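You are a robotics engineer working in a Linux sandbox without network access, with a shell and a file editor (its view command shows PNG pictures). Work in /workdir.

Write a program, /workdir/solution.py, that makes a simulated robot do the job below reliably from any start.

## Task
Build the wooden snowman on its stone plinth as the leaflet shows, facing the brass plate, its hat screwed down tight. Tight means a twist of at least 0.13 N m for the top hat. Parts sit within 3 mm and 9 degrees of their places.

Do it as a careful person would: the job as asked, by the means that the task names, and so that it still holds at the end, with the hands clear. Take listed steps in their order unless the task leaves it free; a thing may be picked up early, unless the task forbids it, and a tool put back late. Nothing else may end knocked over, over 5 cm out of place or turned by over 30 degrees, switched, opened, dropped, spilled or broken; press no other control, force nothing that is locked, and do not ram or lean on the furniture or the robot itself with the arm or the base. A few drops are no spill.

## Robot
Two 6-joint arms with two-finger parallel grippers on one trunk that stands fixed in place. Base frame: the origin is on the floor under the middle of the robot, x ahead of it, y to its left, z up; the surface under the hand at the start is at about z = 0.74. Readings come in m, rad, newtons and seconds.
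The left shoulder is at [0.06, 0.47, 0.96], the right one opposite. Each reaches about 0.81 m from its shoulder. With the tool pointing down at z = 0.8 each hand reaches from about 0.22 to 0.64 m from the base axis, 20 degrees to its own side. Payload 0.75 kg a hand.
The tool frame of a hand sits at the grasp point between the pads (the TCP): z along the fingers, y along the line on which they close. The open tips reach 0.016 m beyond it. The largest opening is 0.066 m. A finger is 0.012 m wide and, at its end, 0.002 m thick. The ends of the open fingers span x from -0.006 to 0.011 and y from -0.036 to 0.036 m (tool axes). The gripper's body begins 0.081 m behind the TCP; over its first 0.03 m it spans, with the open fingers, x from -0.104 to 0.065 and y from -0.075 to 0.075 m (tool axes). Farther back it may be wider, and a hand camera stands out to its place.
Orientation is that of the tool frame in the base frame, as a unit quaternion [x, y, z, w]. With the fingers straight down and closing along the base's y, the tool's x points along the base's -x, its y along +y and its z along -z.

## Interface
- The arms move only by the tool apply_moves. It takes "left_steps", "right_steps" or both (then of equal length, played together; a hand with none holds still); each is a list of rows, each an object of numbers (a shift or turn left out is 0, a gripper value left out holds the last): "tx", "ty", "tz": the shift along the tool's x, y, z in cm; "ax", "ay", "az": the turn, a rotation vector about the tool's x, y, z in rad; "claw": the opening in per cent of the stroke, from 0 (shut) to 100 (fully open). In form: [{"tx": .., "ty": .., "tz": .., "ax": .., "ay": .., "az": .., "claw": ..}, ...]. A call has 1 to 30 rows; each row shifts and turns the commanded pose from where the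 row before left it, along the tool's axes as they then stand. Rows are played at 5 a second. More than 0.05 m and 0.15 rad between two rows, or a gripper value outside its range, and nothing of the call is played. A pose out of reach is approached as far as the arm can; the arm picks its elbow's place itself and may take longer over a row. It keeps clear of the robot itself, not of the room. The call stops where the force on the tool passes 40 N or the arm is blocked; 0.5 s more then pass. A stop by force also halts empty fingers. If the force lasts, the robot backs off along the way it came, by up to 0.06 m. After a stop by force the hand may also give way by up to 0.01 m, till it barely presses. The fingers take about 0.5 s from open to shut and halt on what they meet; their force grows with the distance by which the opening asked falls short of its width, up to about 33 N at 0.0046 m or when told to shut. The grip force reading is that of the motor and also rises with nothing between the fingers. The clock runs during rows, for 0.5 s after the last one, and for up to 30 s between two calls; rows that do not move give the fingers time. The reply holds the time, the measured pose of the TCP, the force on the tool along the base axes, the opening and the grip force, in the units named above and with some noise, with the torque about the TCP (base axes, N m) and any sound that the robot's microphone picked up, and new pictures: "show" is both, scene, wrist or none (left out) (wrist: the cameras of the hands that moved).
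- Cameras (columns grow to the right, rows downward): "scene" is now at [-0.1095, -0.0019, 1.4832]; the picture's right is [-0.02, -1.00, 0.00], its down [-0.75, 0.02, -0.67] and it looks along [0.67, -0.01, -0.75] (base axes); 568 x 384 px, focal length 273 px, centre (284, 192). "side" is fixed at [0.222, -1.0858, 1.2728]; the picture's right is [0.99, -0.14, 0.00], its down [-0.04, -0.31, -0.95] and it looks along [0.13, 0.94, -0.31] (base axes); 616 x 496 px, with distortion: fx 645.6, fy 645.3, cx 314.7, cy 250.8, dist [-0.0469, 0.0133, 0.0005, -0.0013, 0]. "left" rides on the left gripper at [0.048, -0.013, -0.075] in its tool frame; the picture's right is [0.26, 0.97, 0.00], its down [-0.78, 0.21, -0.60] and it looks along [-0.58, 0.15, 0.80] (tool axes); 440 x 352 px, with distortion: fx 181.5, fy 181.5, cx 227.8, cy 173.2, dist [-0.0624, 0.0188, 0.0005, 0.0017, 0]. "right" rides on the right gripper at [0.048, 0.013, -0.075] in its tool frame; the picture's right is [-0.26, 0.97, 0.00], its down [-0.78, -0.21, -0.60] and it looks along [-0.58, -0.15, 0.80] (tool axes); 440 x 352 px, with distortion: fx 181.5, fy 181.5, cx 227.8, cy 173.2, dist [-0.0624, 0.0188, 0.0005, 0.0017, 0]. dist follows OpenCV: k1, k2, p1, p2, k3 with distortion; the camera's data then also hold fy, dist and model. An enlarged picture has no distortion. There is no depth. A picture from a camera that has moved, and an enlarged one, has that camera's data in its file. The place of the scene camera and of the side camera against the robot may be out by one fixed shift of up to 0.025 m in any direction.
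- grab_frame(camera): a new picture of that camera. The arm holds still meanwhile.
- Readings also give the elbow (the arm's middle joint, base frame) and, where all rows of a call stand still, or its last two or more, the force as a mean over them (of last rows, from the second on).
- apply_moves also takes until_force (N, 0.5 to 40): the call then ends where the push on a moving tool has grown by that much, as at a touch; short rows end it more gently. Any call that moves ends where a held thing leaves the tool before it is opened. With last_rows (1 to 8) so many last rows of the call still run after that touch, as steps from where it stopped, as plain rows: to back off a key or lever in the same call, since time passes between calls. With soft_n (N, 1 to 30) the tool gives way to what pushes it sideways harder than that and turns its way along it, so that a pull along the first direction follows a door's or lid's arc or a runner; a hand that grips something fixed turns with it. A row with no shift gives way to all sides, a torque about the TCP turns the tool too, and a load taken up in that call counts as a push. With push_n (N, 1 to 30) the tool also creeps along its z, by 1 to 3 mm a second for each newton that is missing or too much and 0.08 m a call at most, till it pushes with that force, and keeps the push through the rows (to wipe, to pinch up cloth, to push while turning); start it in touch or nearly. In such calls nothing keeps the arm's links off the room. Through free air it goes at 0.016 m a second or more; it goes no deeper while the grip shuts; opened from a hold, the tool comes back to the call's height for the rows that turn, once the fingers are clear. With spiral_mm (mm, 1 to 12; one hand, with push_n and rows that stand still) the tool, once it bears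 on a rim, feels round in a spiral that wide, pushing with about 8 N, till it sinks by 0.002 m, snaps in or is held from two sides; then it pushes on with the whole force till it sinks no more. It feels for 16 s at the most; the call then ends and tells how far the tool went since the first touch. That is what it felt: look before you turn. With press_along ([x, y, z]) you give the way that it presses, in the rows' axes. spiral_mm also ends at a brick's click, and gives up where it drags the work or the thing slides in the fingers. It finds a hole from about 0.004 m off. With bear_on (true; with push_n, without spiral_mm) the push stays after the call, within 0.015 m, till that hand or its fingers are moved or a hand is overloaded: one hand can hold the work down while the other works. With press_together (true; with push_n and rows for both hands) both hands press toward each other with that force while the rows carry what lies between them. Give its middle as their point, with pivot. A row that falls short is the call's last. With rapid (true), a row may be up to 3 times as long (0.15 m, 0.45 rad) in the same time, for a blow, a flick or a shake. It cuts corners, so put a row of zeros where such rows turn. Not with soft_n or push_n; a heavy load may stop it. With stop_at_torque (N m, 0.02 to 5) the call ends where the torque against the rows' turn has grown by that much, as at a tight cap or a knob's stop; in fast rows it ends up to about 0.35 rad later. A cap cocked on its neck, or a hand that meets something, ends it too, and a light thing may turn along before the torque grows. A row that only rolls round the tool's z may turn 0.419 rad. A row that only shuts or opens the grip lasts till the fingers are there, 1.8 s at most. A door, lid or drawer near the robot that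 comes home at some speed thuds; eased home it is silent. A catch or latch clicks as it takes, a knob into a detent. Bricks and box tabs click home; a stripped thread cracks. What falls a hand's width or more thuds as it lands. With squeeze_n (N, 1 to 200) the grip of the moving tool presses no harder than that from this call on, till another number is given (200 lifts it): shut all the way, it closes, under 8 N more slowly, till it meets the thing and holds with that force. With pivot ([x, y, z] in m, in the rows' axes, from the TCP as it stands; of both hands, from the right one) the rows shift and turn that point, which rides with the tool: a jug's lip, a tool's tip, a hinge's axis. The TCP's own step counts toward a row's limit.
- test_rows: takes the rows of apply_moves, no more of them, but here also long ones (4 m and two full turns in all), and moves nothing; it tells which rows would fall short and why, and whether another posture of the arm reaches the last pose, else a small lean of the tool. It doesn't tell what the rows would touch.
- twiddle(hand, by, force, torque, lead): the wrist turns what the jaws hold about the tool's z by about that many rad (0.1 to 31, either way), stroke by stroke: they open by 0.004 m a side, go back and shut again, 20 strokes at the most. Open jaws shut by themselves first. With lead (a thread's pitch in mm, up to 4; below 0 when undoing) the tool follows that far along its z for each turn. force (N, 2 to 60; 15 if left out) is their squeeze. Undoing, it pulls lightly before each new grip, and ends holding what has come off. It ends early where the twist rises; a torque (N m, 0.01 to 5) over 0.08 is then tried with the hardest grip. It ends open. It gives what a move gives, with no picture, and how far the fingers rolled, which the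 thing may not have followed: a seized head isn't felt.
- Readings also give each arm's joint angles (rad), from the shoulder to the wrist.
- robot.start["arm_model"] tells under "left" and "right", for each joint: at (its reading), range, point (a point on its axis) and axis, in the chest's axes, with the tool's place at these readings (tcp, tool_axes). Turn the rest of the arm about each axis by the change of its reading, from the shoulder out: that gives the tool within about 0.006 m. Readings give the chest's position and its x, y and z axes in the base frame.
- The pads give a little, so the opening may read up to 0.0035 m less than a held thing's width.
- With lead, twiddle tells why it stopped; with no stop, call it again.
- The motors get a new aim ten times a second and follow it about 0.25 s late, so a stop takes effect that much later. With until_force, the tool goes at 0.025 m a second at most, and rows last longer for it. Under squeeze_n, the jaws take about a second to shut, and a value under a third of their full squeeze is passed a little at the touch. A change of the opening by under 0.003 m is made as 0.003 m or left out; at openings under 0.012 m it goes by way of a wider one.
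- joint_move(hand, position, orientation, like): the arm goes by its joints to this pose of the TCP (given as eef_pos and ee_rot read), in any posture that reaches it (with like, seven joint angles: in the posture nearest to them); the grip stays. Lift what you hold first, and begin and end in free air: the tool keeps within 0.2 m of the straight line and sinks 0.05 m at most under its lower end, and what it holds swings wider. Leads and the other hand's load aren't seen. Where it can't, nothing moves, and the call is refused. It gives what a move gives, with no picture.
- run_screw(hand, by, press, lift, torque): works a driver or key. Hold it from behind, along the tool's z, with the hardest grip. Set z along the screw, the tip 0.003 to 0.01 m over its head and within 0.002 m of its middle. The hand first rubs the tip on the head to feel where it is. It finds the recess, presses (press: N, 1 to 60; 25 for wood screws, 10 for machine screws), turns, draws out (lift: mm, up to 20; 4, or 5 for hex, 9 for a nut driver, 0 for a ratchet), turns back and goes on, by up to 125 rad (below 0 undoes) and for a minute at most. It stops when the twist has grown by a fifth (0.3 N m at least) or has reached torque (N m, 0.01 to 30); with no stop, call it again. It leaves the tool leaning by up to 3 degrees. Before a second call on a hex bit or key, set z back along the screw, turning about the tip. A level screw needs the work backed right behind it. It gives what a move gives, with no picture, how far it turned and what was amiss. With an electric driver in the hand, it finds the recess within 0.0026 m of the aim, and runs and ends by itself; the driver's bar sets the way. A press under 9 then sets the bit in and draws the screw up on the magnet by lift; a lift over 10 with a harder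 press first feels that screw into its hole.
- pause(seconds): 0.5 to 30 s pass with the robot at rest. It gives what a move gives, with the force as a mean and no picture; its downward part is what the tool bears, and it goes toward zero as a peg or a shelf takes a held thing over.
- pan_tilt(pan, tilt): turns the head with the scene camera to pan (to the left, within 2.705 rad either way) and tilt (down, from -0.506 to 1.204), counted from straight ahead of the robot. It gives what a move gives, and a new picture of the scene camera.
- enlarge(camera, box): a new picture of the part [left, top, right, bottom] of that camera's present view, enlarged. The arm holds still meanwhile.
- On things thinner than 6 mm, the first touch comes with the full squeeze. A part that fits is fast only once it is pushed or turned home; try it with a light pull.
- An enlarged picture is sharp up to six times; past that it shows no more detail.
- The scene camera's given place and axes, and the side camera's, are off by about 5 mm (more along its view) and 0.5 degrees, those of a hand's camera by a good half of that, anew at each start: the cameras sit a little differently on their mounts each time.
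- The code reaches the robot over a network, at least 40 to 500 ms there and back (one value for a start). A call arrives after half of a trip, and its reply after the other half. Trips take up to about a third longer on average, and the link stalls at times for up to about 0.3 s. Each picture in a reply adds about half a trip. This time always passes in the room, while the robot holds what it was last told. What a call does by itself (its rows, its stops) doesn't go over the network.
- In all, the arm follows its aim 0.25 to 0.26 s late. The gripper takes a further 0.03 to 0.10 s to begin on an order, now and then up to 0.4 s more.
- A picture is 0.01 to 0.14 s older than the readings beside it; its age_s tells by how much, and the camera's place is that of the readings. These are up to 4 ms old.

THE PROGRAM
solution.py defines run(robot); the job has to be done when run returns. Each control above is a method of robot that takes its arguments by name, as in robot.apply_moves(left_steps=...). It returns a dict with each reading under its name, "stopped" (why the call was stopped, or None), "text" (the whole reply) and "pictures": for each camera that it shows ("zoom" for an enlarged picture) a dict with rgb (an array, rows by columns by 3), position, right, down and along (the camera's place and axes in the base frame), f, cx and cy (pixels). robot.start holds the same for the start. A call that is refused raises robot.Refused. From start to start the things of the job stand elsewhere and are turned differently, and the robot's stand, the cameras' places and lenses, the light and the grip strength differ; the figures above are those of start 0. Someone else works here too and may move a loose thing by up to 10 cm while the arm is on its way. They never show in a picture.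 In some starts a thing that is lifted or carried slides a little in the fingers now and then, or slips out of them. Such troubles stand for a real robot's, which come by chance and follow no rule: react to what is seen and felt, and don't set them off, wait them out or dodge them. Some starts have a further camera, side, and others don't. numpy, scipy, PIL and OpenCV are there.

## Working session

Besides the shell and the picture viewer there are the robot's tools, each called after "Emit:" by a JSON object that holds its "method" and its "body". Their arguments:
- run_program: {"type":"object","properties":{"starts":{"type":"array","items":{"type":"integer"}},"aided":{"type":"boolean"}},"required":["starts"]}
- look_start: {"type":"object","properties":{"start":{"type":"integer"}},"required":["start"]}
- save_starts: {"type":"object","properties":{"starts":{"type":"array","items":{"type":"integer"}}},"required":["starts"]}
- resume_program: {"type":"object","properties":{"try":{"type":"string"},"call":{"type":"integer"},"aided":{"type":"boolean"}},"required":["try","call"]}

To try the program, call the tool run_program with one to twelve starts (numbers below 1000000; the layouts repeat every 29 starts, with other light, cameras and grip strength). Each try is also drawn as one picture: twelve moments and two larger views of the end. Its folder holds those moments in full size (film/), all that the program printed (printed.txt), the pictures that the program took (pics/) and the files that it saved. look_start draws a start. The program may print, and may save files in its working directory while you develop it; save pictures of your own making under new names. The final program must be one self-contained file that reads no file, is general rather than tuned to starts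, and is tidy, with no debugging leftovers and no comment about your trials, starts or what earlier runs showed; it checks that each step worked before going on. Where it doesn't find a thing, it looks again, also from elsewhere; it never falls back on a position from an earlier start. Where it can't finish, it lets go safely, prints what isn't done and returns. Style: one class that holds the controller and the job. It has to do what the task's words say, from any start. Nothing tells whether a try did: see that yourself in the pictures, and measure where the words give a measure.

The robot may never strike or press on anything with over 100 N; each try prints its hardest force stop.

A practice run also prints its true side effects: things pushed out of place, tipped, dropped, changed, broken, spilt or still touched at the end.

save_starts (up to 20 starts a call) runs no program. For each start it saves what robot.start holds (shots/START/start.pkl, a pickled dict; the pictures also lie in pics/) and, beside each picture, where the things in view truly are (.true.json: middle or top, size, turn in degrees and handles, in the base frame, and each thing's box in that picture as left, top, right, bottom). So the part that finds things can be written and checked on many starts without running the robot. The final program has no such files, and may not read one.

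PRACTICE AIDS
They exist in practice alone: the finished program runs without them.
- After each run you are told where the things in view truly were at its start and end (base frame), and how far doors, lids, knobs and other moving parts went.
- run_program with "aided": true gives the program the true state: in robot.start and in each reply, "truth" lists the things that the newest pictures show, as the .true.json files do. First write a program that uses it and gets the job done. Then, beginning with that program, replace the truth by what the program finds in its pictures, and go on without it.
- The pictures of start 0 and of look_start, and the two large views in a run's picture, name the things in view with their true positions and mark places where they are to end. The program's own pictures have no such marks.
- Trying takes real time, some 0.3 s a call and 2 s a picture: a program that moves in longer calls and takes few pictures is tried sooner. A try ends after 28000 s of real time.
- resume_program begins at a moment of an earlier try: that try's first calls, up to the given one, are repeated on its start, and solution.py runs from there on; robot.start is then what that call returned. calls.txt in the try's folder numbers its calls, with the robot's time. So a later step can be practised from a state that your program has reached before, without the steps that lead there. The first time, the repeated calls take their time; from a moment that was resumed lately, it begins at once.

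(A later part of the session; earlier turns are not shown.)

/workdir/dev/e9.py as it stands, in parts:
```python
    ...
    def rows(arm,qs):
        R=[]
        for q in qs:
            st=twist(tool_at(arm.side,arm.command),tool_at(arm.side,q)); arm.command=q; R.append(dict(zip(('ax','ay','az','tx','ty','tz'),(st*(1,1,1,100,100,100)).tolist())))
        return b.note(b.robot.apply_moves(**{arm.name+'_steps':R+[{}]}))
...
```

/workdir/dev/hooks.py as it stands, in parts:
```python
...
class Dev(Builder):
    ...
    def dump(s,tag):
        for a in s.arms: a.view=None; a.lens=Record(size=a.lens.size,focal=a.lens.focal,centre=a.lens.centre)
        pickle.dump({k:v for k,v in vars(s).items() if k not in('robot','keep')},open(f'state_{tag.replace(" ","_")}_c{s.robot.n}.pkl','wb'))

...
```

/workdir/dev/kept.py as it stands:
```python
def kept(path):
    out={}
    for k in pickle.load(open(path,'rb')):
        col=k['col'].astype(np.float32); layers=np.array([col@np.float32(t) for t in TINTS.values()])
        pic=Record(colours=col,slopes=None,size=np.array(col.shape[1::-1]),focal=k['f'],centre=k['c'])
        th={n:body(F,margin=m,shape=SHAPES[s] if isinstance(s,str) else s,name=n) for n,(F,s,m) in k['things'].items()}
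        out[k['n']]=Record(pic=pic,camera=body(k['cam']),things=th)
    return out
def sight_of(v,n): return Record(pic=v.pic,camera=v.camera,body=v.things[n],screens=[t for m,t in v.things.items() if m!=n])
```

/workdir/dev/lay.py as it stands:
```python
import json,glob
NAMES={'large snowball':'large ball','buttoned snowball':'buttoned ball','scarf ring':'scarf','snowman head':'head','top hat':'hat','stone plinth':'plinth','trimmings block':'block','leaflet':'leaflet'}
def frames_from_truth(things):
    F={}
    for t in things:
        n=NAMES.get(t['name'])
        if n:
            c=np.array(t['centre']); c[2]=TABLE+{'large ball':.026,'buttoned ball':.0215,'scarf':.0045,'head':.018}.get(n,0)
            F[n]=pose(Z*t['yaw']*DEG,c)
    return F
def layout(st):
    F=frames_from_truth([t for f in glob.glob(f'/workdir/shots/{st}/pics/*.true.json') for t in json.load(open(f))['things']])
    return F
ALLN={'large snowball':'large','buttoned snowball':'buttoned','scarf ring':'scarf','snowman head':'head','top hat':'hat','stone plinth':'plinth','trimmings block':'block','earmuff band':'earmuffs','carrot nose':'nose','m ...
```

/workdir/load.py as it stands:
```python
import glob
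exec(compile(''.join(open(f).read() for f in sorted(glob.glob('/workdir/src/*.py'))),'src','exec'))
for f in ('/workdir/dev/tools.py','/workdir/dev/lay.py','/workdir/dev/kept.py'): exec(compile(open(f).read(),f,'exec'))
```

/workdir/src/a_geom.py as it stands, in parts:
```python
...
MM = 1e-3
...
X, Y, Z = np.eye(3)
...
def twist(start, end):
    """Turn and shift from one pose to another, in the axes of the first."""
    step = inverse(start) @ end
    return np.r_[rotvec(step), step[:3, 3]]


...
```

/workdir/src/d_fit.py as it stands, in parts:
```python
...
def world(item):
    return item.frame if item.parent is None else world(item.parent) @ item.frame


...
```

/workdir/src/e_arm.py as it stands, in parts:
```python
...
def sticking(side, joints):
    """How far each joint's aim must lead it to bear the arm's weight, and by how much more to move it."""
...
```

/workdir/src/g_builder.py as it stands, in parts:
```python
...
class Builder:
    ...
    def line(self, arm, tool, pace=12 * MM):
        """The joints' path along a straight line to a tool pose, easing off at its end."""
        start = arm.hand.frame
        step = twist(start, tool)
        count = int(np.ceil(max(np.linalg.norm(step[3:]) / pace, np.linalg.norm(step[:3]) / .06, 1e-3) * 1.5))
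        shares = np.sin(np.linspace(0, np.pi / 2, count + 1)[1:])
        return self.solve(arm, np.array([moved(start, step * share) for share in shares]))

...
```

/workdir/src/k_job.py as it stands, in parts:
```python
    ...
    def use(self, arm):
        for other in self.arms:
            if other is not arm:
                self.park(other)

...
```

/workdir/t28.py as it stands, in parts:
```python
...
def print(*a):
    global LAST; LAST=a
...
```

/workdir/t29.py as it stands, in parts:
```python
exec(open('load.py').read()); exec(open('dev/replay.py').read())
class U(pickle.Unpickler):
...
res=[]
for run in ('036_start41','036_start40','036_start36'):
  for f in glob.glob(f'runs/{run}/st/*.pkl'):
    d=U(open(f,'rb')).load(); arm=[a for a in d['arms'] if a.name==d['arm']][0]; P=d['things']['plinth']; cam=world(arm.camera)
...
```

View /workdir/m.png

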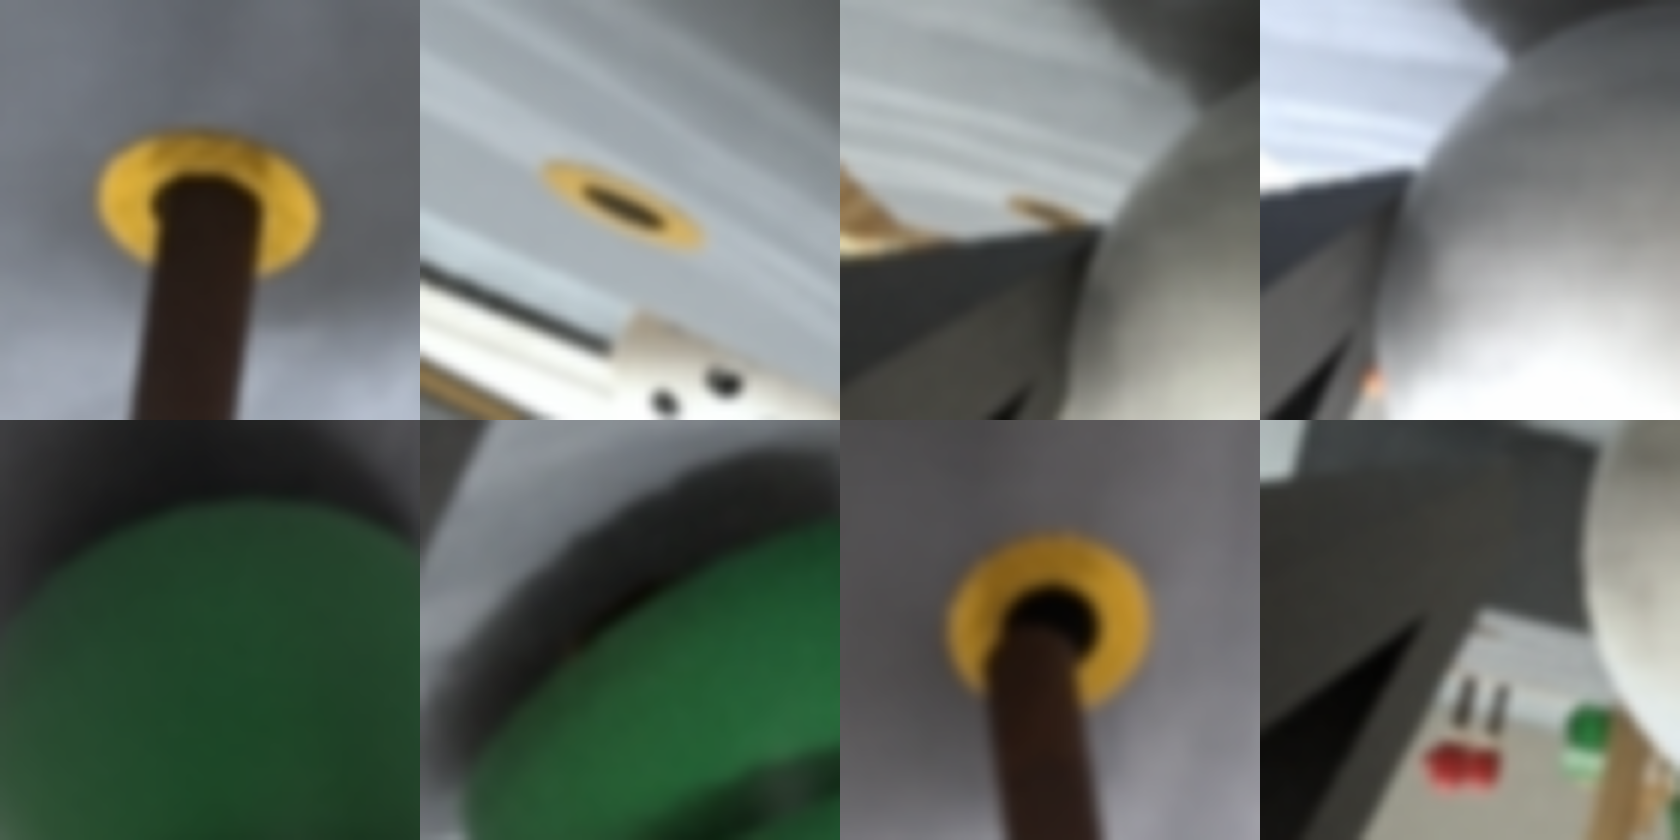

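```bash
cd /workdir; python3 - <<'E'
import json,glob
for st in (0,2,7,12):
  for f in glob.glob(f'shots/{st}/pics/000_scene.true.json'):
    for t in json.load(open(f))['things']:
        if t['name'] in('toy broom','tall fir tree','mitten arm','stone plinth','trimmings block','carrot nose'): print(st,{k:v for k,v in t.items() if k!='box'})
E
awk '/===== broom/{f=1} f' runs/036_start36/log.txt | grep -v "joints off" | sed 's/plinth.*broom:/broom:/' | head -60 | cut -c1-160
```

```text
0 {'name': 'stone plinth', 'centre': [0.437, 0.054, 0.834], 'size': [0.2, 0.13, 0.189], 'yaw': 61.0, 'tilt': 0, 'foot_top_z': [0.74, 0.929]}
0 {'name': 'carrot nose', 'centre': [0.321, -0.129, 0.788], 'size': [0.013, 0.013, 0.042], 'yaw': -96.0, 'tilt': 88, 'foot_top_z': [0.781, 0.795]}
0 {'name': 'mitten arm', 'centre': [0.4, -0.137, 0.784], 'size': [0.014, 0.014, 0.064], 'yaw': -96.0, 'tilt': 0, 'foot_top_z': [0.752, 0.816]}
0 {'name': 'mitten arm', 'centre': [0.392, -0.207, 0.784], 'size': [0.014, 0.014, 0.064], 'yaw': -96.0, 'tilt': 0, 'foot_top_z': [0.752, 0.816]}
0 {'name': 'toy broom', 'centre': [0.502, -0.149, 0.806], 'size': [0.021, 0.021, 0.12], 'yaw': -96.0, 'tilt': 2, 'foot_top_z': [0.746, 0.867]}
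0 {'name': 'tall fir tree', 'centre': [0.496, -0.218, 0.798], 'size': [0.042, 0.042, 0.099], 'yaw': -96.0, 'tilt': 0, 'foot_top_z': [0.749, 0.848]}
0 {'name': 'trimmings block', 'centre': [0.421, -0.175, 0.771], 'size': [0.13, 0.22, 0.062], 'yaw': -96.0, 'tilt': 0, 'foot_top_z': [0.74, 0.802]}
2 {'name': 'stone plinth', 'centre': [0.405, 0.121, 0.834], 'size': [0.2, 0.13, 0.189], 'yaw': -94.0, 'tilt': 0, 'foot_top_z': [0.74, 0.929]}
2 {'name': 'carrot nose', 'centre': [0.235, -0.092, 0.788], 'size': [0.013, 0.013, 0.042], 'yaw': -95.0, 'tilt': 88, 'foot_top_z': [0.781, 0.795]}
2 {'name': 'mitten arm', 'centre': [0.314, -0.098, 0.784], 'size': [0.014, 0.014, 0.064], 'yaw': -95.0, 'tilt': 0, 'foot_top_z': [0.752, 0.816]}
2 {'name': 'mitten arm', 'centre': [0.308, -0.168, 0.784], 'size': [0.014, 0.014, 0.064], 'yaw': -95.0, 'tilt': 0, 'foot_top_z': [0.752, 0.816]}
2 {'name': 'toy broom', 'centre': [0.416, -0.108, 0.806], 'size': [0.021, 0.021, 0.12], 'yaw': -95.0, 'tilt': 2, 'foot_top_z': [0.746, 0.867]}
2 {'name': 'tall fir tree', 'centre': [0.413, -0.177, 0.798], 'size': [0.042, 0.042, 0.099], 'yaw': -95.0, 'tilt': 0, 'foot_top_z': [0.749, 0.848]}
2 {'name': 'trimmings block', 'centre': [0.336, -0.135, 0.771], 'size': [0.13, 0.22, 0.062], 'yaw': -95.0, 'tilt': 0, 'foot_top_z': [0.74, 0.802]}
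7 {'name': 'stone plinth', 'centre': [0.423, 0.073, 0.834], 'size': [0.2, 0.13, 0.189], 'yaw': -85.0, 'tilt': 0, 'foot_top_z': [0.74, 0.929]}
7 {'name': 'carrot nose', 'centre': [0.329, -0.185, 0.788], 'size': [0.013, 0.013, 0.042], 'yaw': -75.0, 'tilt': 88, 'foot_top_z': [0.781, 0.795]}
7 {'name': 'mitten arm', 'centre': [0.406, -0.164, 0.784], 'size': [0.014, 0.014, 0.064], 'yaw': -75.0, 'tilt': 0, 'foot_top_z': [0.752, 0.816]}
7 {'name': 'mitten arm', 'centre': [0.424, -0.232, 0.784], 'size': [0.014, 0.014, 0.064], 'yaw': -75.0, 'tilt': 0, 'foot_top_z': [0.752, 0.816]}
7 {'name': 'toy broom', 'centre': [0.506, -0.139, 0.806], 'size': [0.021, 0.021, 0.12], 'yaw': -75.0, 'tilt': 2, 'foot_top_z': [0.746, 0.867]}
7 {'name': 'tall fir tree', 'centre': [0.526, -0.205, 0.798], 'size': [0.042, 0.042, 0.099], 'yaw': -75.0, 'tilt': 0, 'foot_top_z': [0.749, 0.848]}
7 {'name': 'trimmings block', 'centre': [0.439, -0.192, 0.771], 'size': [0.13, 0.22, 0.062], 'yaw': -75.0, 'tilt': 0, 'foot_top_z': [0.74, 0.802]}
12 {'name': 'stone plinth', 'centre': [0.371, 0.11, 0.834], 'size': [0.2, 0.13, 0.189], 'yaw': -5.0, 'tilt': 0, 'foot_top_z': [0.74, 0.929]}
12 {'name': 'carrot nose', 'centre': [0.244, -0.04, 0.788], 'size': [0.013, 0.013, 0.042], 'yaw': -88.0, 'tilt': 88, 'foot_top_z': [0.781, 0.795]}
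12 {'name': 'mitten arm', 'centre': [0.324, -0.037, 0.784], 'size': [0.014, 0.014, 0.064], 'yaw': -88.0, 'tilt': 0, 'foot_top_z': [0.752, 0.816]}
12 {'name': 'mitten arm', 'centre': [0.327, -0.107, 0.784], 'size': [0.014, 0.014, 0.064], 'yaw': -88.0, 'tilt': 0, 'foot_top_z': [0.752, 0.816]}
12 {'name': 'toy broom', 'centre': [0.426, -0.033, 0.806], 'size': [0.021, 0.021, 0.12], 'yaw': -88.0, 'tilt': 2, 'foot_top_z': [0.746, 0.867]}
12 {'name': 'tall fir tree', 'centre': [0.431, -0.102, 0.798], 'size': [0.042, 0.042, 0.099], 'yaw': -88.0, 'tilt': 0, 'foot_top_z': [0.749, 0.848]}
12 {'name': 'trimmings block', 'centre': [0.35, -0.071, 0.771], 'size': [0.13, 0.22, 0.062], 'yaw': -88.0, 'tilt': 0, 'foot_top_z': [0.74, 0.802]}
===== broom c 1080 t 
      refind broom 6.1 6.8 [-0.71 -0.81 -0.04  0.04  0.  ] False
  [322 c1085] broom:23/0.65 [-0.08 -0.46 -0.07 -0.47 -0.23 -0.55]
inspect broom [-0.54 -0.09 -0.06 -0.06  0.2  -0.02] 7.509895106982907
PLAN broom 3.256095719291572 right 70.0 0.013000000000000001
  [323 c1089] block:102/0.97 tree:69/0.87 broom:109/0.98 [ 0.33 -0.29 -0.03 -2.34 -1.93  0.33]
approach [ 0.3  -0.24 -0.22  3.57 -5.11  0.96]
  [324 c1091] block:98/0.94 tree:74/0.70 broom:135/0.96 [-0.36  0.01  0.36 -0.39  2.32 -2.19]
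  [325 c1093] block:74/0.96 tree:83/0.80 broom:156/0.96 [0.09 0.02 0.02 0.34 0.22 0.13]
  [326 c1095] block:73/0.99 tree:86/0.86 broom:147/0.98 [ 0.07  0.06 -0.02  0.23 -0.06  0.13]
take off 2 [-0.2  -0.01  0.27] [ 0.    0.12 -0.9 ]
width 0.014 0.013000000000000001
  [327 c1098] block:60/0.97 tree:87/0.85 broom:123/0.93 [ 0.02  0.01  0.01 -0.14  0.09  0.02]
draw 0.004 [-0.16 -0.04  0.08 -0.02  0.02  2.13] [ 0.   -0.   -0.07 -0.08  0.16 -0.01]
  [328 c1100] block:60/0.97 tree:100/0.77 broom:121/0.94 [ 0.01 -0.01 -0.03 -0.03 -0.   -0.02]
draw 0.006133570848587563 [-0.02 -0.06 -0.02  0.01 -0.    4.21] [-0.    0.    0.01  0.35  0.15 -0.  ]
  [329 c1102] block:51/0.98 tree:105/0.79 broom:122/0.93 [ 0.    0.   -0.   -0.04  0.06 -0.05]
draw 0.008206271205295487 [-0.12 -0.12  0.09  0.01 -0.    5.54] [ 0.   -0.   -0.03  0.23  0.27 -0.01]
  [330 c1104] block:47/0.98 tree:100/0.76 broom:127/0.94 [-0.    0.01  0.   -0.14  0.02 -0.03]
draw 0.00953993332878644 [-0.2   0.01  0.12 -0.01  0.01  8.62] [ 0.   -0.   -0.05 -0.37  0.04 -0.01]
  [331 c1106] block:46/0.98 tree:104/0.76 broom:121/0.93 [ 0.    0.01 -0.    0.02 -0.07  0.07]
draw 0.01262327835831489 [-0.15  0.1   0.21  0.01 -0.   10.39] [ 0.   -0.   -0.03  0.08  0.14 -0.01]
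  [332 c1108] block:46/1.00 tree:106/0.81 broom:122/0.96 [-0.   -0.    0.   -0.18  0.1  -0.09]
draw 0.014390163375542993 [ 0.19  0.24  0.08  0.01 -0.   13.03] [ 0.   -0.01 -0.11  0.08  0.08 -0.  ]
      refind broom 63.6 85.3 [-0.97  0.33 -0.67 -1.85 -0.15] True
  [333 c1111] block:15/1.00 tree:96/0.96 broom:130/0.95 [-0.    0.01 -0.   -0.08  0.01 -0.  ]
in hand [-1.2   1.54 -0.25 -3.09 -2.31  0.72] 0.0132
PLACE 0 5 2.4447694509670703
      refind broom 4.5 64.9 [-2.61  0.93 -1.88 -4.98  0.34] False
  [334 c1114] broom:126/0.94 [-0.04 -0.01  0.04 -0.26  0.3   0.18]
      refind broom 82.3 84.4 [-0.39  0.15 -0.21 -0.56  0.17] True
  [335 c1116] broom:127/0.94 [ 0.06 -0.12 -0.05  0.96 -0.57 -0.74]
steer 22.0 [-0.7   0.12 -0.23  1.08 -1.35 21.56] [0. 0.] -104.1
  [336 c1118] broom:127/0.95 [-0.02 -0.02  0.02 -0.01  0.04  0.02]
steer 21.0 [ 0.09 -0.05 -0.27  1.36  0.07 21.44] [0. 0.] -104.1
  [337 c1120] broom:124/0.94 [-0.   -0.01 -0.02 -0.    0.06 -0.09]
steer 20.5 [-0.24 -0.29 -0.01  1.03 -1.16 18.78] [0. 0.] -104.1
  [338 c1122] broom:123/0.95 [-0.01  0.   -0.02  0.14  0.18  0.02]
steer 20.0 [-0.08  0.13 -0.05  1.15 -0.57 18.67] [0. 0.] -104.1
  [339 c1124] broom:124/0.95 [ 0.02 -0.02  0.01 -0.29 -0.1   0.03]
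steer 20.0 [-0.05  0.17 -0.05  0.79 -0.44 18.73] [0. 0.] -104.0
  [340 c1126] broom:124/0.95 [ 0.01 -0.    0.   -0.1  -0.02 -0.02]
steer 20.0 [ 0.22 -0.14 -0.08  0.4   0.2  20.37] [0. 0.] -104.0
  [341 c1128] broom:127/0.94 [-0.01  0.   -0.01  0.16  0.11  0.02]
steer 15.0 [ 0.26  0.   -0.02  0.25  0.02 15.08] [0. 0.] -104.0
  [342 c1130] broom:127/0.94 [ 0.01  0.01 -0.01  0.06 -0.01 -0.05]
steer 12.0 [ 0.06  0.06 -0.07  0.3  -0.2  12.81] [0. 0.] -104.0
  [343 c1133] broom:128/0.91 [-0.01  0.01 -0.   -0.04  0.05  0.03]
steer 4.8 [ 0.36  0.72 -0.42  0.01  0.    4.26] [0. 0.] -104.0
  [344 c1135] broom:125/0.93 [-0.02 -0.02 -0.04 -0.03  0.15 -0.08]
steer 1.0 [-0.07 -0.16  0.18  0.    0.    1.13] [0. 0.] -104.0
  [345 c1138] broom:122/0.97 [-0.01 -0.01 -0.04 -0.07  0.12 -0.12]
left [-0.56 -1.    0.13  0.   -0.01  1.02]
MISFIT broom [-0.56 -1.    0.    0.   -0.01  1.02]
===== tree c 1138 t 
  [346 c1143] plinth:145/0.72 block:140/0.92 largeb:26/0.96 tree:26/1.00 [ 0.1   0.03  0.23  0.1  -0.75  0.3 ]
inspect tree [ 0.03 -0.06 -0.25  0.16 -0.07  0.02] 3.97509972584369
PLAN tree 0.22570074200434473 right 40.000000000000014 0.0232
  [347 c1146] block:81/1.00 tree:76/0.83 [ 0.04 -0.32  0.02 -2.3   0.64  1.47]
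approach [ 0.5   0.18 -0.25  0.44 -1.17  2.09]
```

```bash
cd /workdir; awk '/===== left arm/{f=1} /===== right arm/{exit} f' runs/036_start36/log.txt | grep -v "joints off" | sed 's/plinth.*\(button:[0-9/.]*\).*\(lefta[^ ]*\).*/\1 \2/' | sed -n '18,100p' | cut -c1-140
```

```text
in hand [-0.74  0.37 -0.01 -1.04  0.12  0.58] 0.013
PLACE 0 0 0.08550453706917496
      refind left arm 44.7 46.4 [ 0.1  -0.36  0.43  0.12 -0.06] True
  [118 c305] button:52/0.79 leftar:61/0.89
  [119 c307] button:53/0.77 leftar:61/0.98
  [120 c309] button:95/0.82 leftar:115/0.90
steer 17.0 [ 0.02 -0.18 -0.24  1.14  0.09 15.24] [0. 0.] 0.0
  [121 c311] button:99/0.82 leftar:122/0.91
steer 16.0 [ 0.09 -0.27  0.15  0.44  0.85 15.54] [0. 0.] 0.0
      refind left arm 103.2 103.4 [-0.1   0.61 -0.52 -0.06  0.  ] False
  [122 c313] button:84/0.82 leftar:126/0.94
steer 15.5 [-0.05  0.78  0.02 -2.42 -0.37 15.91] [0. 0.] 0.0
  [123 c315] button:94/0.84 leftar:125/0.87
steer 15.0 [ 0.01 -0.1   0.15 -0.09 -0.74 15.39] [0. 0.] 0.0
  [124 c317] button:98/0.83 leftar:124/0.90
steer 15.0 [-0.02 -0.04  0.06 -0.11 -0.59 14.95] [0. 0.] -0.0
  [125 c319] button:100/0.82 leftar:122/0.89
steer 10.0 [ 0.67 -0.01 -0.28  1.8   0.23 12.04] [0. 0.] 0.6
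      refind left arm 53.2 68.1 [-0.24  0.01  0.12 -0.26 -0.03] False
  [126 c321] button:95/0.83 leftar:123/0.73
steer 7.0 [ 1.05 -0.18 -0.58  1.59  1.44 11.71] [0. 0.] 2.0
MEND [-0.48 -0.06  0.89]
      refind left arm 85.7 103.0 [-0.01  0.08  0.09  0.04 -0.48] False
  [127 c323] button:96/0.82 leftar:122/0.94
  [128 c325] button:88/0.84 leftar:123/0.93
steer 17.0 [ 0.25 -0.12 -0.01  0.6   0.23 17.37] [-1.09 -0.12] 2.2
  [129 c327] button:97/0.82 leftar:127/0.92
steer 16.0 [-0.09 -0.07 -0.04  0.46 -0.04 15.5 ] [-1.09 -0.12] 2.2
  [130 c329] button:97/0.82 leftar:122/0.91
steer 10.0 [ 0.16 -0.02 -0.02  1.38  0.87 11.01] [-1.09 -0.12] 2.5
      refind nose 1.6 7.5 [-0.09  0.95  0.31  0.02  0.14] True
  [131 c331] button:97/0.86 leftar:124/0.96
steer 7.0 [ 1.43 -0.3  -0.85  1.79  0.92 10.34] [-1.09 -0.12] 4.6
MEND [-1.32 -0.15  2.26]
      refind nose 0.1 2.0 [-0.19 -0.95 -0.65 -0.02 -0.01] False
      refind left arm 23.9 95.2 [ 0.12 -0.22  0.17  0.11 -1.28] False
  [132 c333] button:89/0.71 leftar:121/0.89
  [133 c335] button:96/0.77 leftar:132/0.90
steer 17.0 [ 0.15  0.35  0.    1.2   1.74 17.63] [-1.09 -0.13] 4.4
  [134 c337] button:92/0.74 leftar:130/0.91
steer 16.0 [-0.13  0.13  0.28 -1.58  1.21 17.41] [-1.09 -0.13] 4.3
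  [135 c339] button:96/0.73 leftar:123/0.92
steer 15.5 [-0.12 -0.17  0.12  2.7   0.05 15.66] [-1.09 -0.13] 4.1
  [136 c341] button:95/0.78 leftar:126/0.89
steer 15.0 [ 0.02  0.06  0.34 -1.37  2.11 16.06] [-1.09 -0.13] 3.9
  [137 c343] button:90/0.79 leftar:132/0.89
steer 15.0 [-0.19  0.1   0.42 -2.43  1.01 15.22] [-1.09 -0.13] 3.7
  [138 c345] button:97/0.73 leftar:134/0.90
steer 15.0 [-0.18  0.    0.2   0.13  0.34 15.07] [-1.09 -0.13] 3.4
  [139 c347] button:92/0.79 leftar:132/0.86
steer 10.0 [-1.92  0.08  1.38 -0.33  0.44 12.85] [-1.09 -0.13] 1.2
  [140 c349] button:97/0.88 leftar:134/0.87
steer 7.0 [-0.12 -0.18  0.24  0.47  3.89 12.58] [-1.09 -0.13] 1.0
MEND [-0.01 -0.    0.02]
  [141 c351] button:91/0.85 leftar:126/0.90
  [142 c353] button:97/0.81 leftar:128/0.91
steer 17.0 [-0.13  0.12 -0.13 -1.25 -0.9  15.6 ] [1.1  0.07] 0.6
  [143 c355] button:98/0.82 leftar:126/0.90
steer 16.0 [-0.31 -0.14  0.44  1.02 -1.01 16.44] [1.1  0.07] 0.4
  [144 c357] button:97/0.84 leftar:128/0.91
steer 15.5 [-0.23 -0.03  0.13  0.67 -0.86 15.56] [1.1  0.07] 0.2
  [145 c359] button:99/0.83 leftar:136/0.88
steer 15.0 [-0.28 -0.05  0.05  1.62 -0.42 14.24] [1.1  0.07] 0.1
  [146 c361] button:89/0.79 leftar:129/0.88
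steer 15.0 [ 0.04 -0.08 -0.18  0.09 -1.21 14.33] [1.1  0.07] 0.1
  [147 c363] button:97/0.79 leftar:131/0.89
steer 15.0 [-0.11 -0.02  0.04  0.63 -0.84 13.14] [1.1  0.07] 0.0
  [148 c365] button:102/0.82 leftar:117/0.93
steer 10.0 [-0.26 -0.02  0.21  1.2  -0.    9.01] [1.1  0.07] -0.2
  [149 c367] button:99/0.85 leftar:118/0.93
steer 7.0 [ 0.45 -0.11 -0.13  1.26  0.41  6.53] [1.1  0.07] 0.6
      refind left arm 86.2 91.3 [-0.24  1.83  0.1   0.02 -1.68] True
  [150 c370] button:102/0.83 leftar:115/0.92
steer -0.9 [-1.11  2.09  0.45  0.11  0.16 -0.84] [0. 0.] 1.5
      refind left arm 75.6 89.6 [ 0.49  1.    0.03  0.45 -0.82] False
  [151 c372] button:101/0.86 leftar:110/0.95
steer -1.0 [ 0.32  1.21  0.35  0.04  0.48 -1.16] [0. 0.] 1.7
      refind left arm 78.6 93.2 [ 0.76  0.33 -0.16  0.55 -0.09] False
  [152 c374] button:98/0.84 leftar:112/0.95
steer -1.0 [ 0.87  0.56 -0.01 -0.15  0.58 -1.29] [0. 0.] 3.2
      refind left arm 82.0 87.0 [ 0.52 -0.47  0.06  0.34  0.31] False
  [153 c376] button:93/0.77 leftar:111/0.95
steer -1.0 [-1.1  -0.75  0.2   0.02  0.59 -1.66] [0. 0.] 2.3
```

```bash
cd /workdir; cat > t30.py <<'E'
exec(open('load.py').read()); exec(open('dev/replay.py').read())
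import matplotlib; matplotlib.use('Agg'); import matplotlib.pyplot as plt
class U(pickle.Unpickler):
    def persistent_load(u,i): return None
fig,ax=plt.subplots(4,4,figsize=(18,14)); D=[]
for r,(run,name,lo,hi) in enumerate((('036_start41','right',600,1500),('036_start40','right',730,1300),('036_start36','right',300,380),('036_start36','left',30,230))):
    ns=sorted(int(os.path.basename(f)[:-4]) for f in glob.glob(f'runs/{run}/st/*.pkl')); prev=None; rows=[]
    for n in ns:
        if not lo<=n<=hi: continue
        d=U(open(f'runs/{run}/st/{n}.pkl','rb')).load(); arm=[a for a in d['arms'] if a.name==name][0]
        if prev and n==prev[0]+2 and d['arm']==name:
            free=True
            if arm.held and arm.place: free=twist(world(arm.place.base)@arm.place.seat,world(arm.held))[5]>arm.place.entry+1.5*MM and twist(world(prev[2].place.base)@prev[2].place.seat,world(prev[2].held))[5]>arm.place.entry+1.5*MM if prev[2].place and prev[2].held else False
            sag,play=sticking(arm.side,arm.joints)
            if free: rows.append(np.r_[arm.joints-prev[2].joints,arm.command-arm.joints-sag,play,arm.command-prev[2].command,n])
        prev=(n,d,arm)
    R=np.array(rows); D.append(R)
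    for c,j in enumerate((0,1,2,4)):
        ax[r,c].scatter(R[:,j]*1e3,R[:,6+j]*1e3,c=R[:,-1],s=14); ax[r,c].set_xlim(-25,25); ax[r,c].axhline(R[:,12+j].mean()*1e3); ax[r,c].axhline(-R[:,12+j].mean()*1e3); ax[r,c].set_title(f'{run} j{j+1}'); ax[r,c].grid()
plt.tight_layout(); plt.savefig('m.png',dpi=85); pickle.dump(D,open('fr.pkl','wb'))
E
timeout 500 python3 t30.py
```

```text
Traceback (most recent call last):
  File "/workdir/t30.py", line 2, in <module>
    import matplotlib; matplotlib.use('Agg'); import matplotlib.pyplot as plt
    ^^^^^^^^^^^^^^^^^
ModuleNotFoundError: No module named 'matplotlib'
```

```bash
cd /workdir; cat > dev/plot.py <<'E'
import cv2, numpy as np
def panel(x,y,c=None,xl=None,yl=None,title='',hl=(),size=(400,330)):
    W,H=size; im=np.full((H,W,3),255,np.uint8); x=np.asarray(x,float); y=np.asarray(y,float)
    xl=xl or (x.min()-1e-9,x.max()+1e-9); yl=yl or (y.min()-1e-9,y.max()+1e-9)
    X=lambda v:int((v-xl[0])/(xl[1]-xl[0])*(W-20)+10); Y=lambda v:int(H-10-(v-yl[0])/(yl[1]-yl[0])*(H-30))
    cv2.line(im,(X(0),0),(X(0),H),(200,200,200)); cv2.line(im,(0,Y(0)),(W,Y(0)),(200,200,200))
    for h in hl: cv2.line(im,(0,Y(h)),(W,Y(h)),(0,160,0))
    c=np.zeros(len(x)) if c is None else (np.asarray(c)-np.min(c))/(np.ptp(c)+1e-9)
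    for a,b,k in zip(x,y,c): cv2.circle(im,(X(np.clip(a,*xl)),Y(np.clip(b,*yl))),2,(int(255*(1-k)),0,int(255*k)),-1)
    cv2.putText(im,f'{title} x{xl[0]:.3g}..{xl[1]:.3g} y{yl[0]:.3g}..{yl[1]:.3g}',(4,14),0,.42,(0,0,0)); cv2.rectangle(im,(0,0),(W-1,H-1),(0,0,0)); return im
def grid(ps,cols): cv2.imwrite('/workdir/m.png',np.vstack([np.hstack(ps[i:i+cols]) for i in range(0,len(ps),cols)]))
E
python3 - <<'E'
s=open('/workdir/t30.py').read()
s=s.replace("import matplotlib; matplotlib.use('Agg'); import matplotlib.pyplot as plt","exec(open('dev/plot.py').read())").replace("fig,ax=plt.subplots(4,4,figsize=(18,14)); D=[]","ps=[]; D=[]")
i=s.index("        ax[r,c].scatter"); s=s[:i]+"        m=R[:,12+j].mean()*1e3; ps.append(panel(R[:,j]*1e3,R[:,6+j]*1e3,R[:,-1],(-25,25),(-2.2*m,2.2*m),f'{run[4:]} j{j+1}',(m,-m)))\ngrid(ps,4); pickle.dump(D,open('fr.pkl','wb'))\n"
open('/workdir/t30.py','w').write(s)
E
timeout 500 python3 t30.py
```

```text
Traceback (most recent call last):
  File "/workdir/t30.py", line 13, in <module>
    if arm.held and arm.place: free=twist(world(arm.place.base)@arm.place.seat,world(arm.held))[5]>arm.place.entry+1.5*MM and twist(world(prev[2].place.base)@prev[2].place.seat,world(prev[2].held))[5]>arm.place.entry+1.5*MM if prev[2].place and prev[2].held else False
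                                          ~~~~~^^^^^^^^^^^^^^^^
  File "src", line 454, in world
AttributeError: 'NoneType' object has no attribute 'parent'
```

```bash
cd /workdir; sed -i 's/if arm.held and arm.place: free/if arm.held and arm.place and arm.place.base: free/; s/if prev\[2\].place and prev\[2\].held else/if prev[2].place and prev[2].place.base and prev[2].held else/' t30.py; timeout 500 python3 t30.py && echo ok
```

```text
ok
```

View /workdir/m.png

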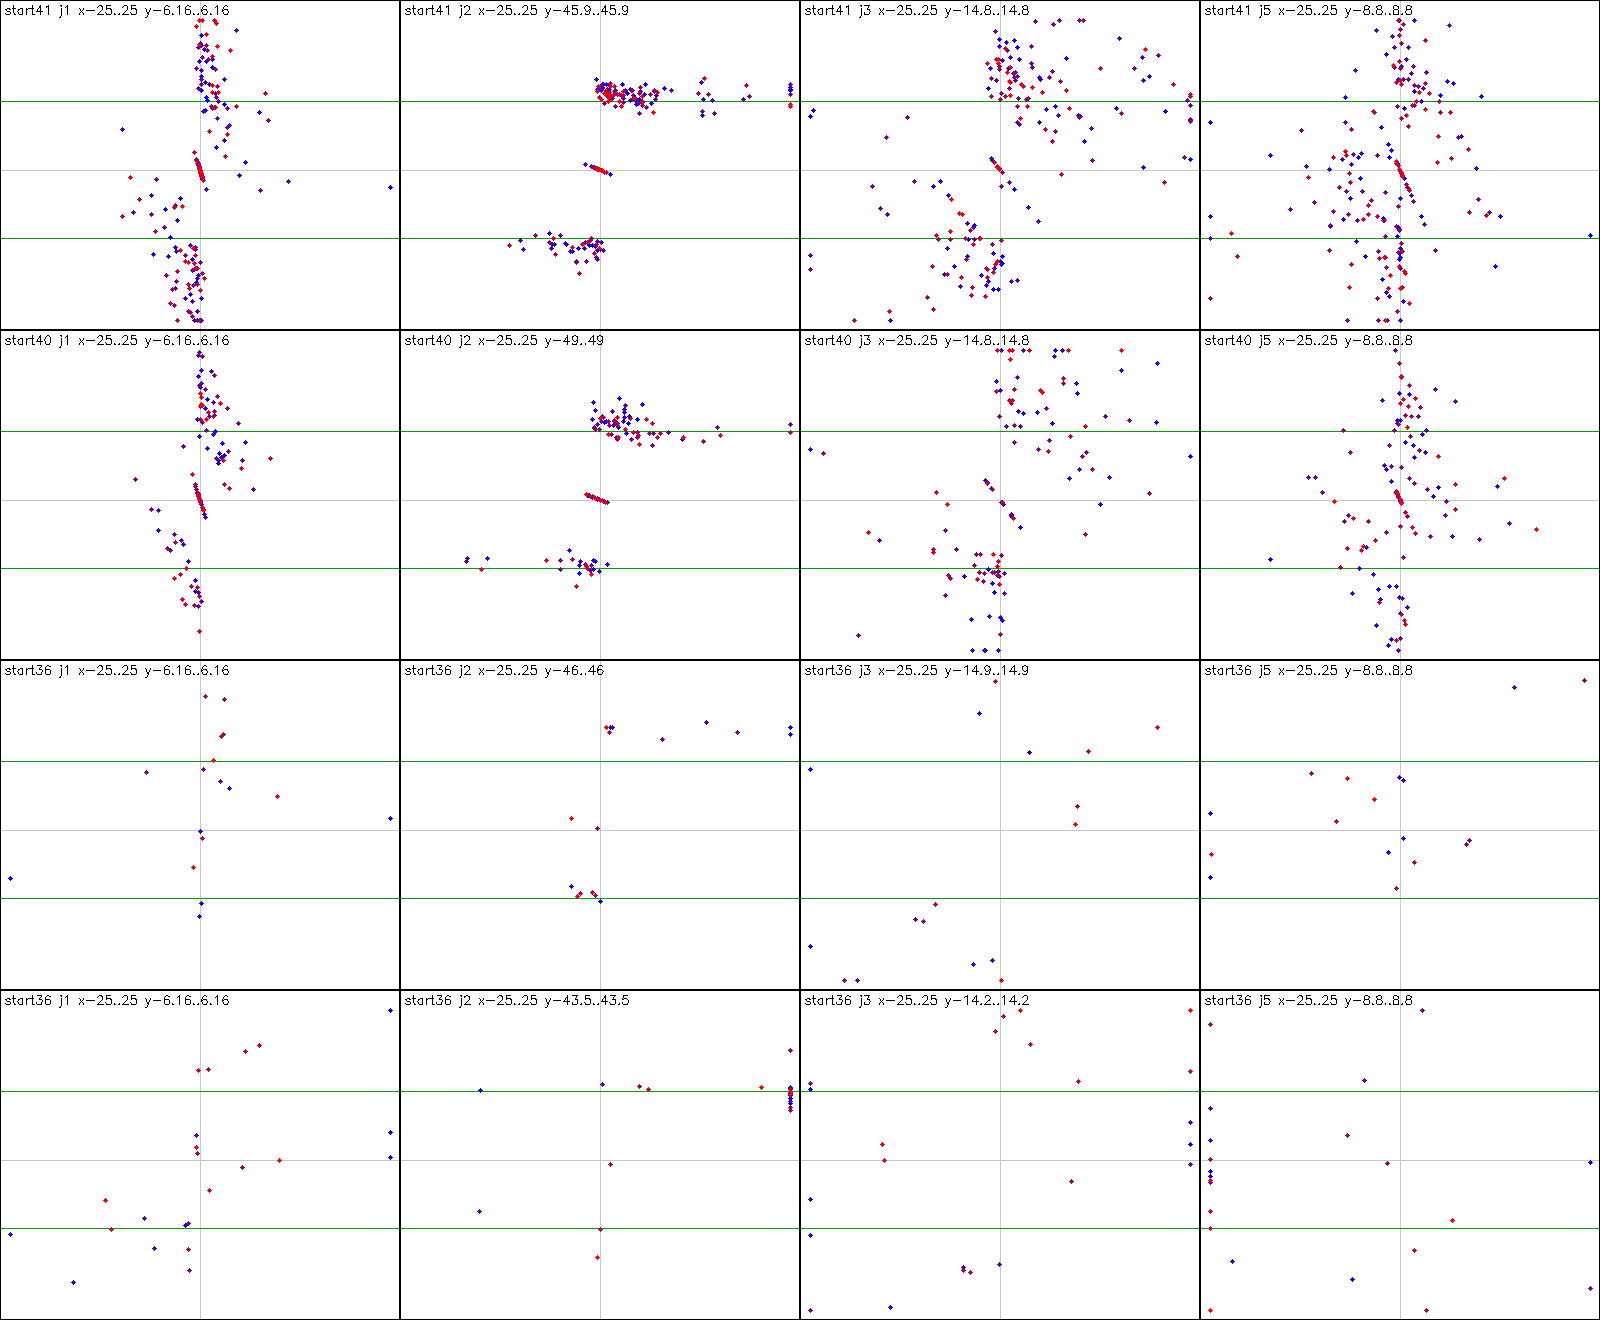

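```bash
cd /workdir; python3 - <<'E'
import pickle,numpy as np
np.set_printoptions(precision=2,suppress=True,linewidth=200)
D=pickle.load(open('fr.pkl','rb'))
for R in D[:2]:
    for j in range(6):
        e=R[:,6+j]*1e3; dq=R[:,j]*1e3; n=R[:,-1]; dc=R[:,18+j]*1e3
        k=np.flatnonzero((n[1:]==n[:-1]+2)&(dq[1:]*dq[:-1]>0)&(abs(dq[1:])>1)&(abs(dq[:-1])>1))+1
        mv=abs(dq)>1
        print(j+1,'moving sd',np.std((e*np.sign(dq))[mv]).round(2),'mean',np.mean((e*np.sign(dq))[mv]).round(2),'n',len(k),'sd of change',np.std(e[k]-e[k-1]).round(2))
    # cartesian view: error of commanded increments
R=D[0]
for r in R[20:50]: print(int(r[-1]),'dq',r[:6]*1e3,'e',r[6:12]*1e3)
E
```

```text
1 moving sd 1.82 mean 2.92 n 10 sd of change 1.99
2 moving sd 4.53 mean 22.26 n 29 sd of change 6.63
3 moving sd 5.77 mean 6.35 n 37 sd of change 7.82
4 moving sd 5.25 mean 0.82 n 35 sd of change 7.52
5 moving sd 3.9 mean 1.97 n 25 sd of change 5.42
6 moving sd 5.81 mean 0.38 n 37 sd of change 6.65
1 moving sd 1.52 mean 2.24 n 3 sd of change 1.74
2 moving sd 10.55 mean 19.6 n 17 sd of change 10.63
3 moving sd 5.93 mean 7.18 n 21 sd of change 4.11
4 moving sd 6.04 mean 2.67 n 22 sd of change 5.57
5 moving sd 3.21 mean 1.9 n 11 sd of change 5.14
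6 moving sd 7.47 mean 2.79 n 27 sd of change 7.18
674 dq [ 1.67  6.83 -6.74  5.22  0.54  0.07] e [ 4.54 20.23 -2.53 -3.4  -0.53  7.41]
676 dq [  0.66  -2.82  10.65 -18.8   -5.51  13.53] e [  4.93 -24.16   5.29   1.05   0.75   3.84]
678 dq [ 0.22 -0.86  0.04  3.45 -1.75 -4.55] e [ 5.1   0.85 -9.    2.72  6.78  0.68]
686 dq [ 7.78 -6.67 18.85  8.14 -1.16  3.16] e [  2.37 -19.51   0.24   0.15   1.15   4.22]
688 dq [-3.    4.31 -1.75 -2.14 -3.43  3.36] e [ -2.07  24.41 -11.34  -2.5    3.43   2.17]
690 dq [ 1.28  0.94 -2.48  0.09  1.95  0.02] e [  3.52  24.77 -10.36  -0.1    4.58  -3.35]
698 dq [ -6.08   4.07  -1.46  14.41   0.13 -13.72] e [-3.49 21.25  8.04 -1.28 -5.76  2.78]
700 dq [-0.1   1.32  1.09 -3.65 -4.52  5.51] e [  0.1   -1.29   9.98 -10.27  -5.05  13.28]
708 dq [ 5.93 -0.34  7.34 11.28 10.09 -4.75] e [ 0.32  0.32  6.3   3.2   0.11 -3.29]
710 dq [-3.22 -0.38  3.73  0.88 -9.22  2.56] e [-3.18 24.69 -3.74  1.71  0.03 -2.56]
712 dq [-0.13  1.27 -0.18 -2.07  0.6   3.5 ] e [  0.13  24.5  -11.77   2.08   3.59  -7.5 ]
720 dq [  0.16  13.44 -24.52  23.22  12.58 -17.89] e [-5.29 16.76  5.83 -5.59 -5.64  3.55]
722 dq [ -0.45  -4.5   15.34 -13.42  -7.37  15.94] e [ -4.61 -22.4    6.04   0.4   -2.91   1.73]
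730 dq [  0.24  -0.5    0.36   8.55  -0.02 -13.78] e [ 3.85 27.67 -9.22  9.08 10.57 -5.21]
732 dq [ 0.18  7.11  0.14 10.35  6.3  -9.45] e [ 4.08 23.88 -9.35 -0.1   5.21  5.48]
734 dq [-0.04  0.21 -0.92 -1.37 -0.24  2.35] e [ 4.46 24.37 -8.23 -5.2   5.29 11.93]
742 dq [-4.15  2.27 -0.09 10.05  0.04 -7.  ] e [-3.54 23.19 12.83 -2.33 -5.14  5.11]
744 dq [ 0.05  4.87  1.85 -8.14  0.43 10.51] e [-0.05 20.16 12.79 -1.16 -7.72  3.64]
746 dq [ 3.26 -0.59  2.6   6.58 -1.83 -3.78] e [  1.21 -23.48  10.85  -4.11  -7.19   3.16]
748 dq [-1.22 -0.94  0.86 -4.77  0.12  2.67] e [ -5.12 -23.23  12.52  -3.97 -10.66   6.23]
769 dq [  0.69  49.3   38.2   69.43 -59.32 -92.76] e [ 3.61 25.18  4.9  -1.77 -2.74  1.73]
773 dq [  0.18   3.06  -4.24 -17.6   -0.09  17.39] e [-0.18 22.   -5.28  7.18 -3.52 -8.97]
775 dq [ 0.25  0.24 -1.3  -2.4  -0.29 -0.18] e [ -0.25 -22.09   9.96  11.65  -3.92 -11.35]
777 dq [ -0.13  -0.19   0.32   9.11   0.02 -11.88] e [ 0.13  0.21 10.76  6.15 -4.62 -2.81]
779 dq [ 0.11 -0.03 -0.1  -0.42 -0.01  1.5 ] e [-0.11  0.06 12.17  7.47 -5.28 -1.5 ]
781 dq [ 0.02 -0.49  1.42  2.23 -2.11 -0.34] e [-0.02  0.5  11.1   6.04 -2.95 -3.19]
789 dq [ 0.08 -6.41 19.62 -3.34 -9.12 -7.07] e [ -0.08 -24.     9.18   3.35  -3.32  -3.07]
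791 dq [-0.17 -1.85  2.32 10.21 -2.5  -8.13] e [  0.17   1.82 -10.86   0.81   2.48   2.43]
799 dq [ 3.86  7.47 -6.96 -8.81  0.83  2.94] e [ 1.84 22.73 -7.7  -3.93  6.48 -0.4 ]
801 dq [-0.15  1.06 -0.28 -1.56  0.15 -4.51] e [-4.35 23.49  0.29 -1.7   6.07  0.75]
```

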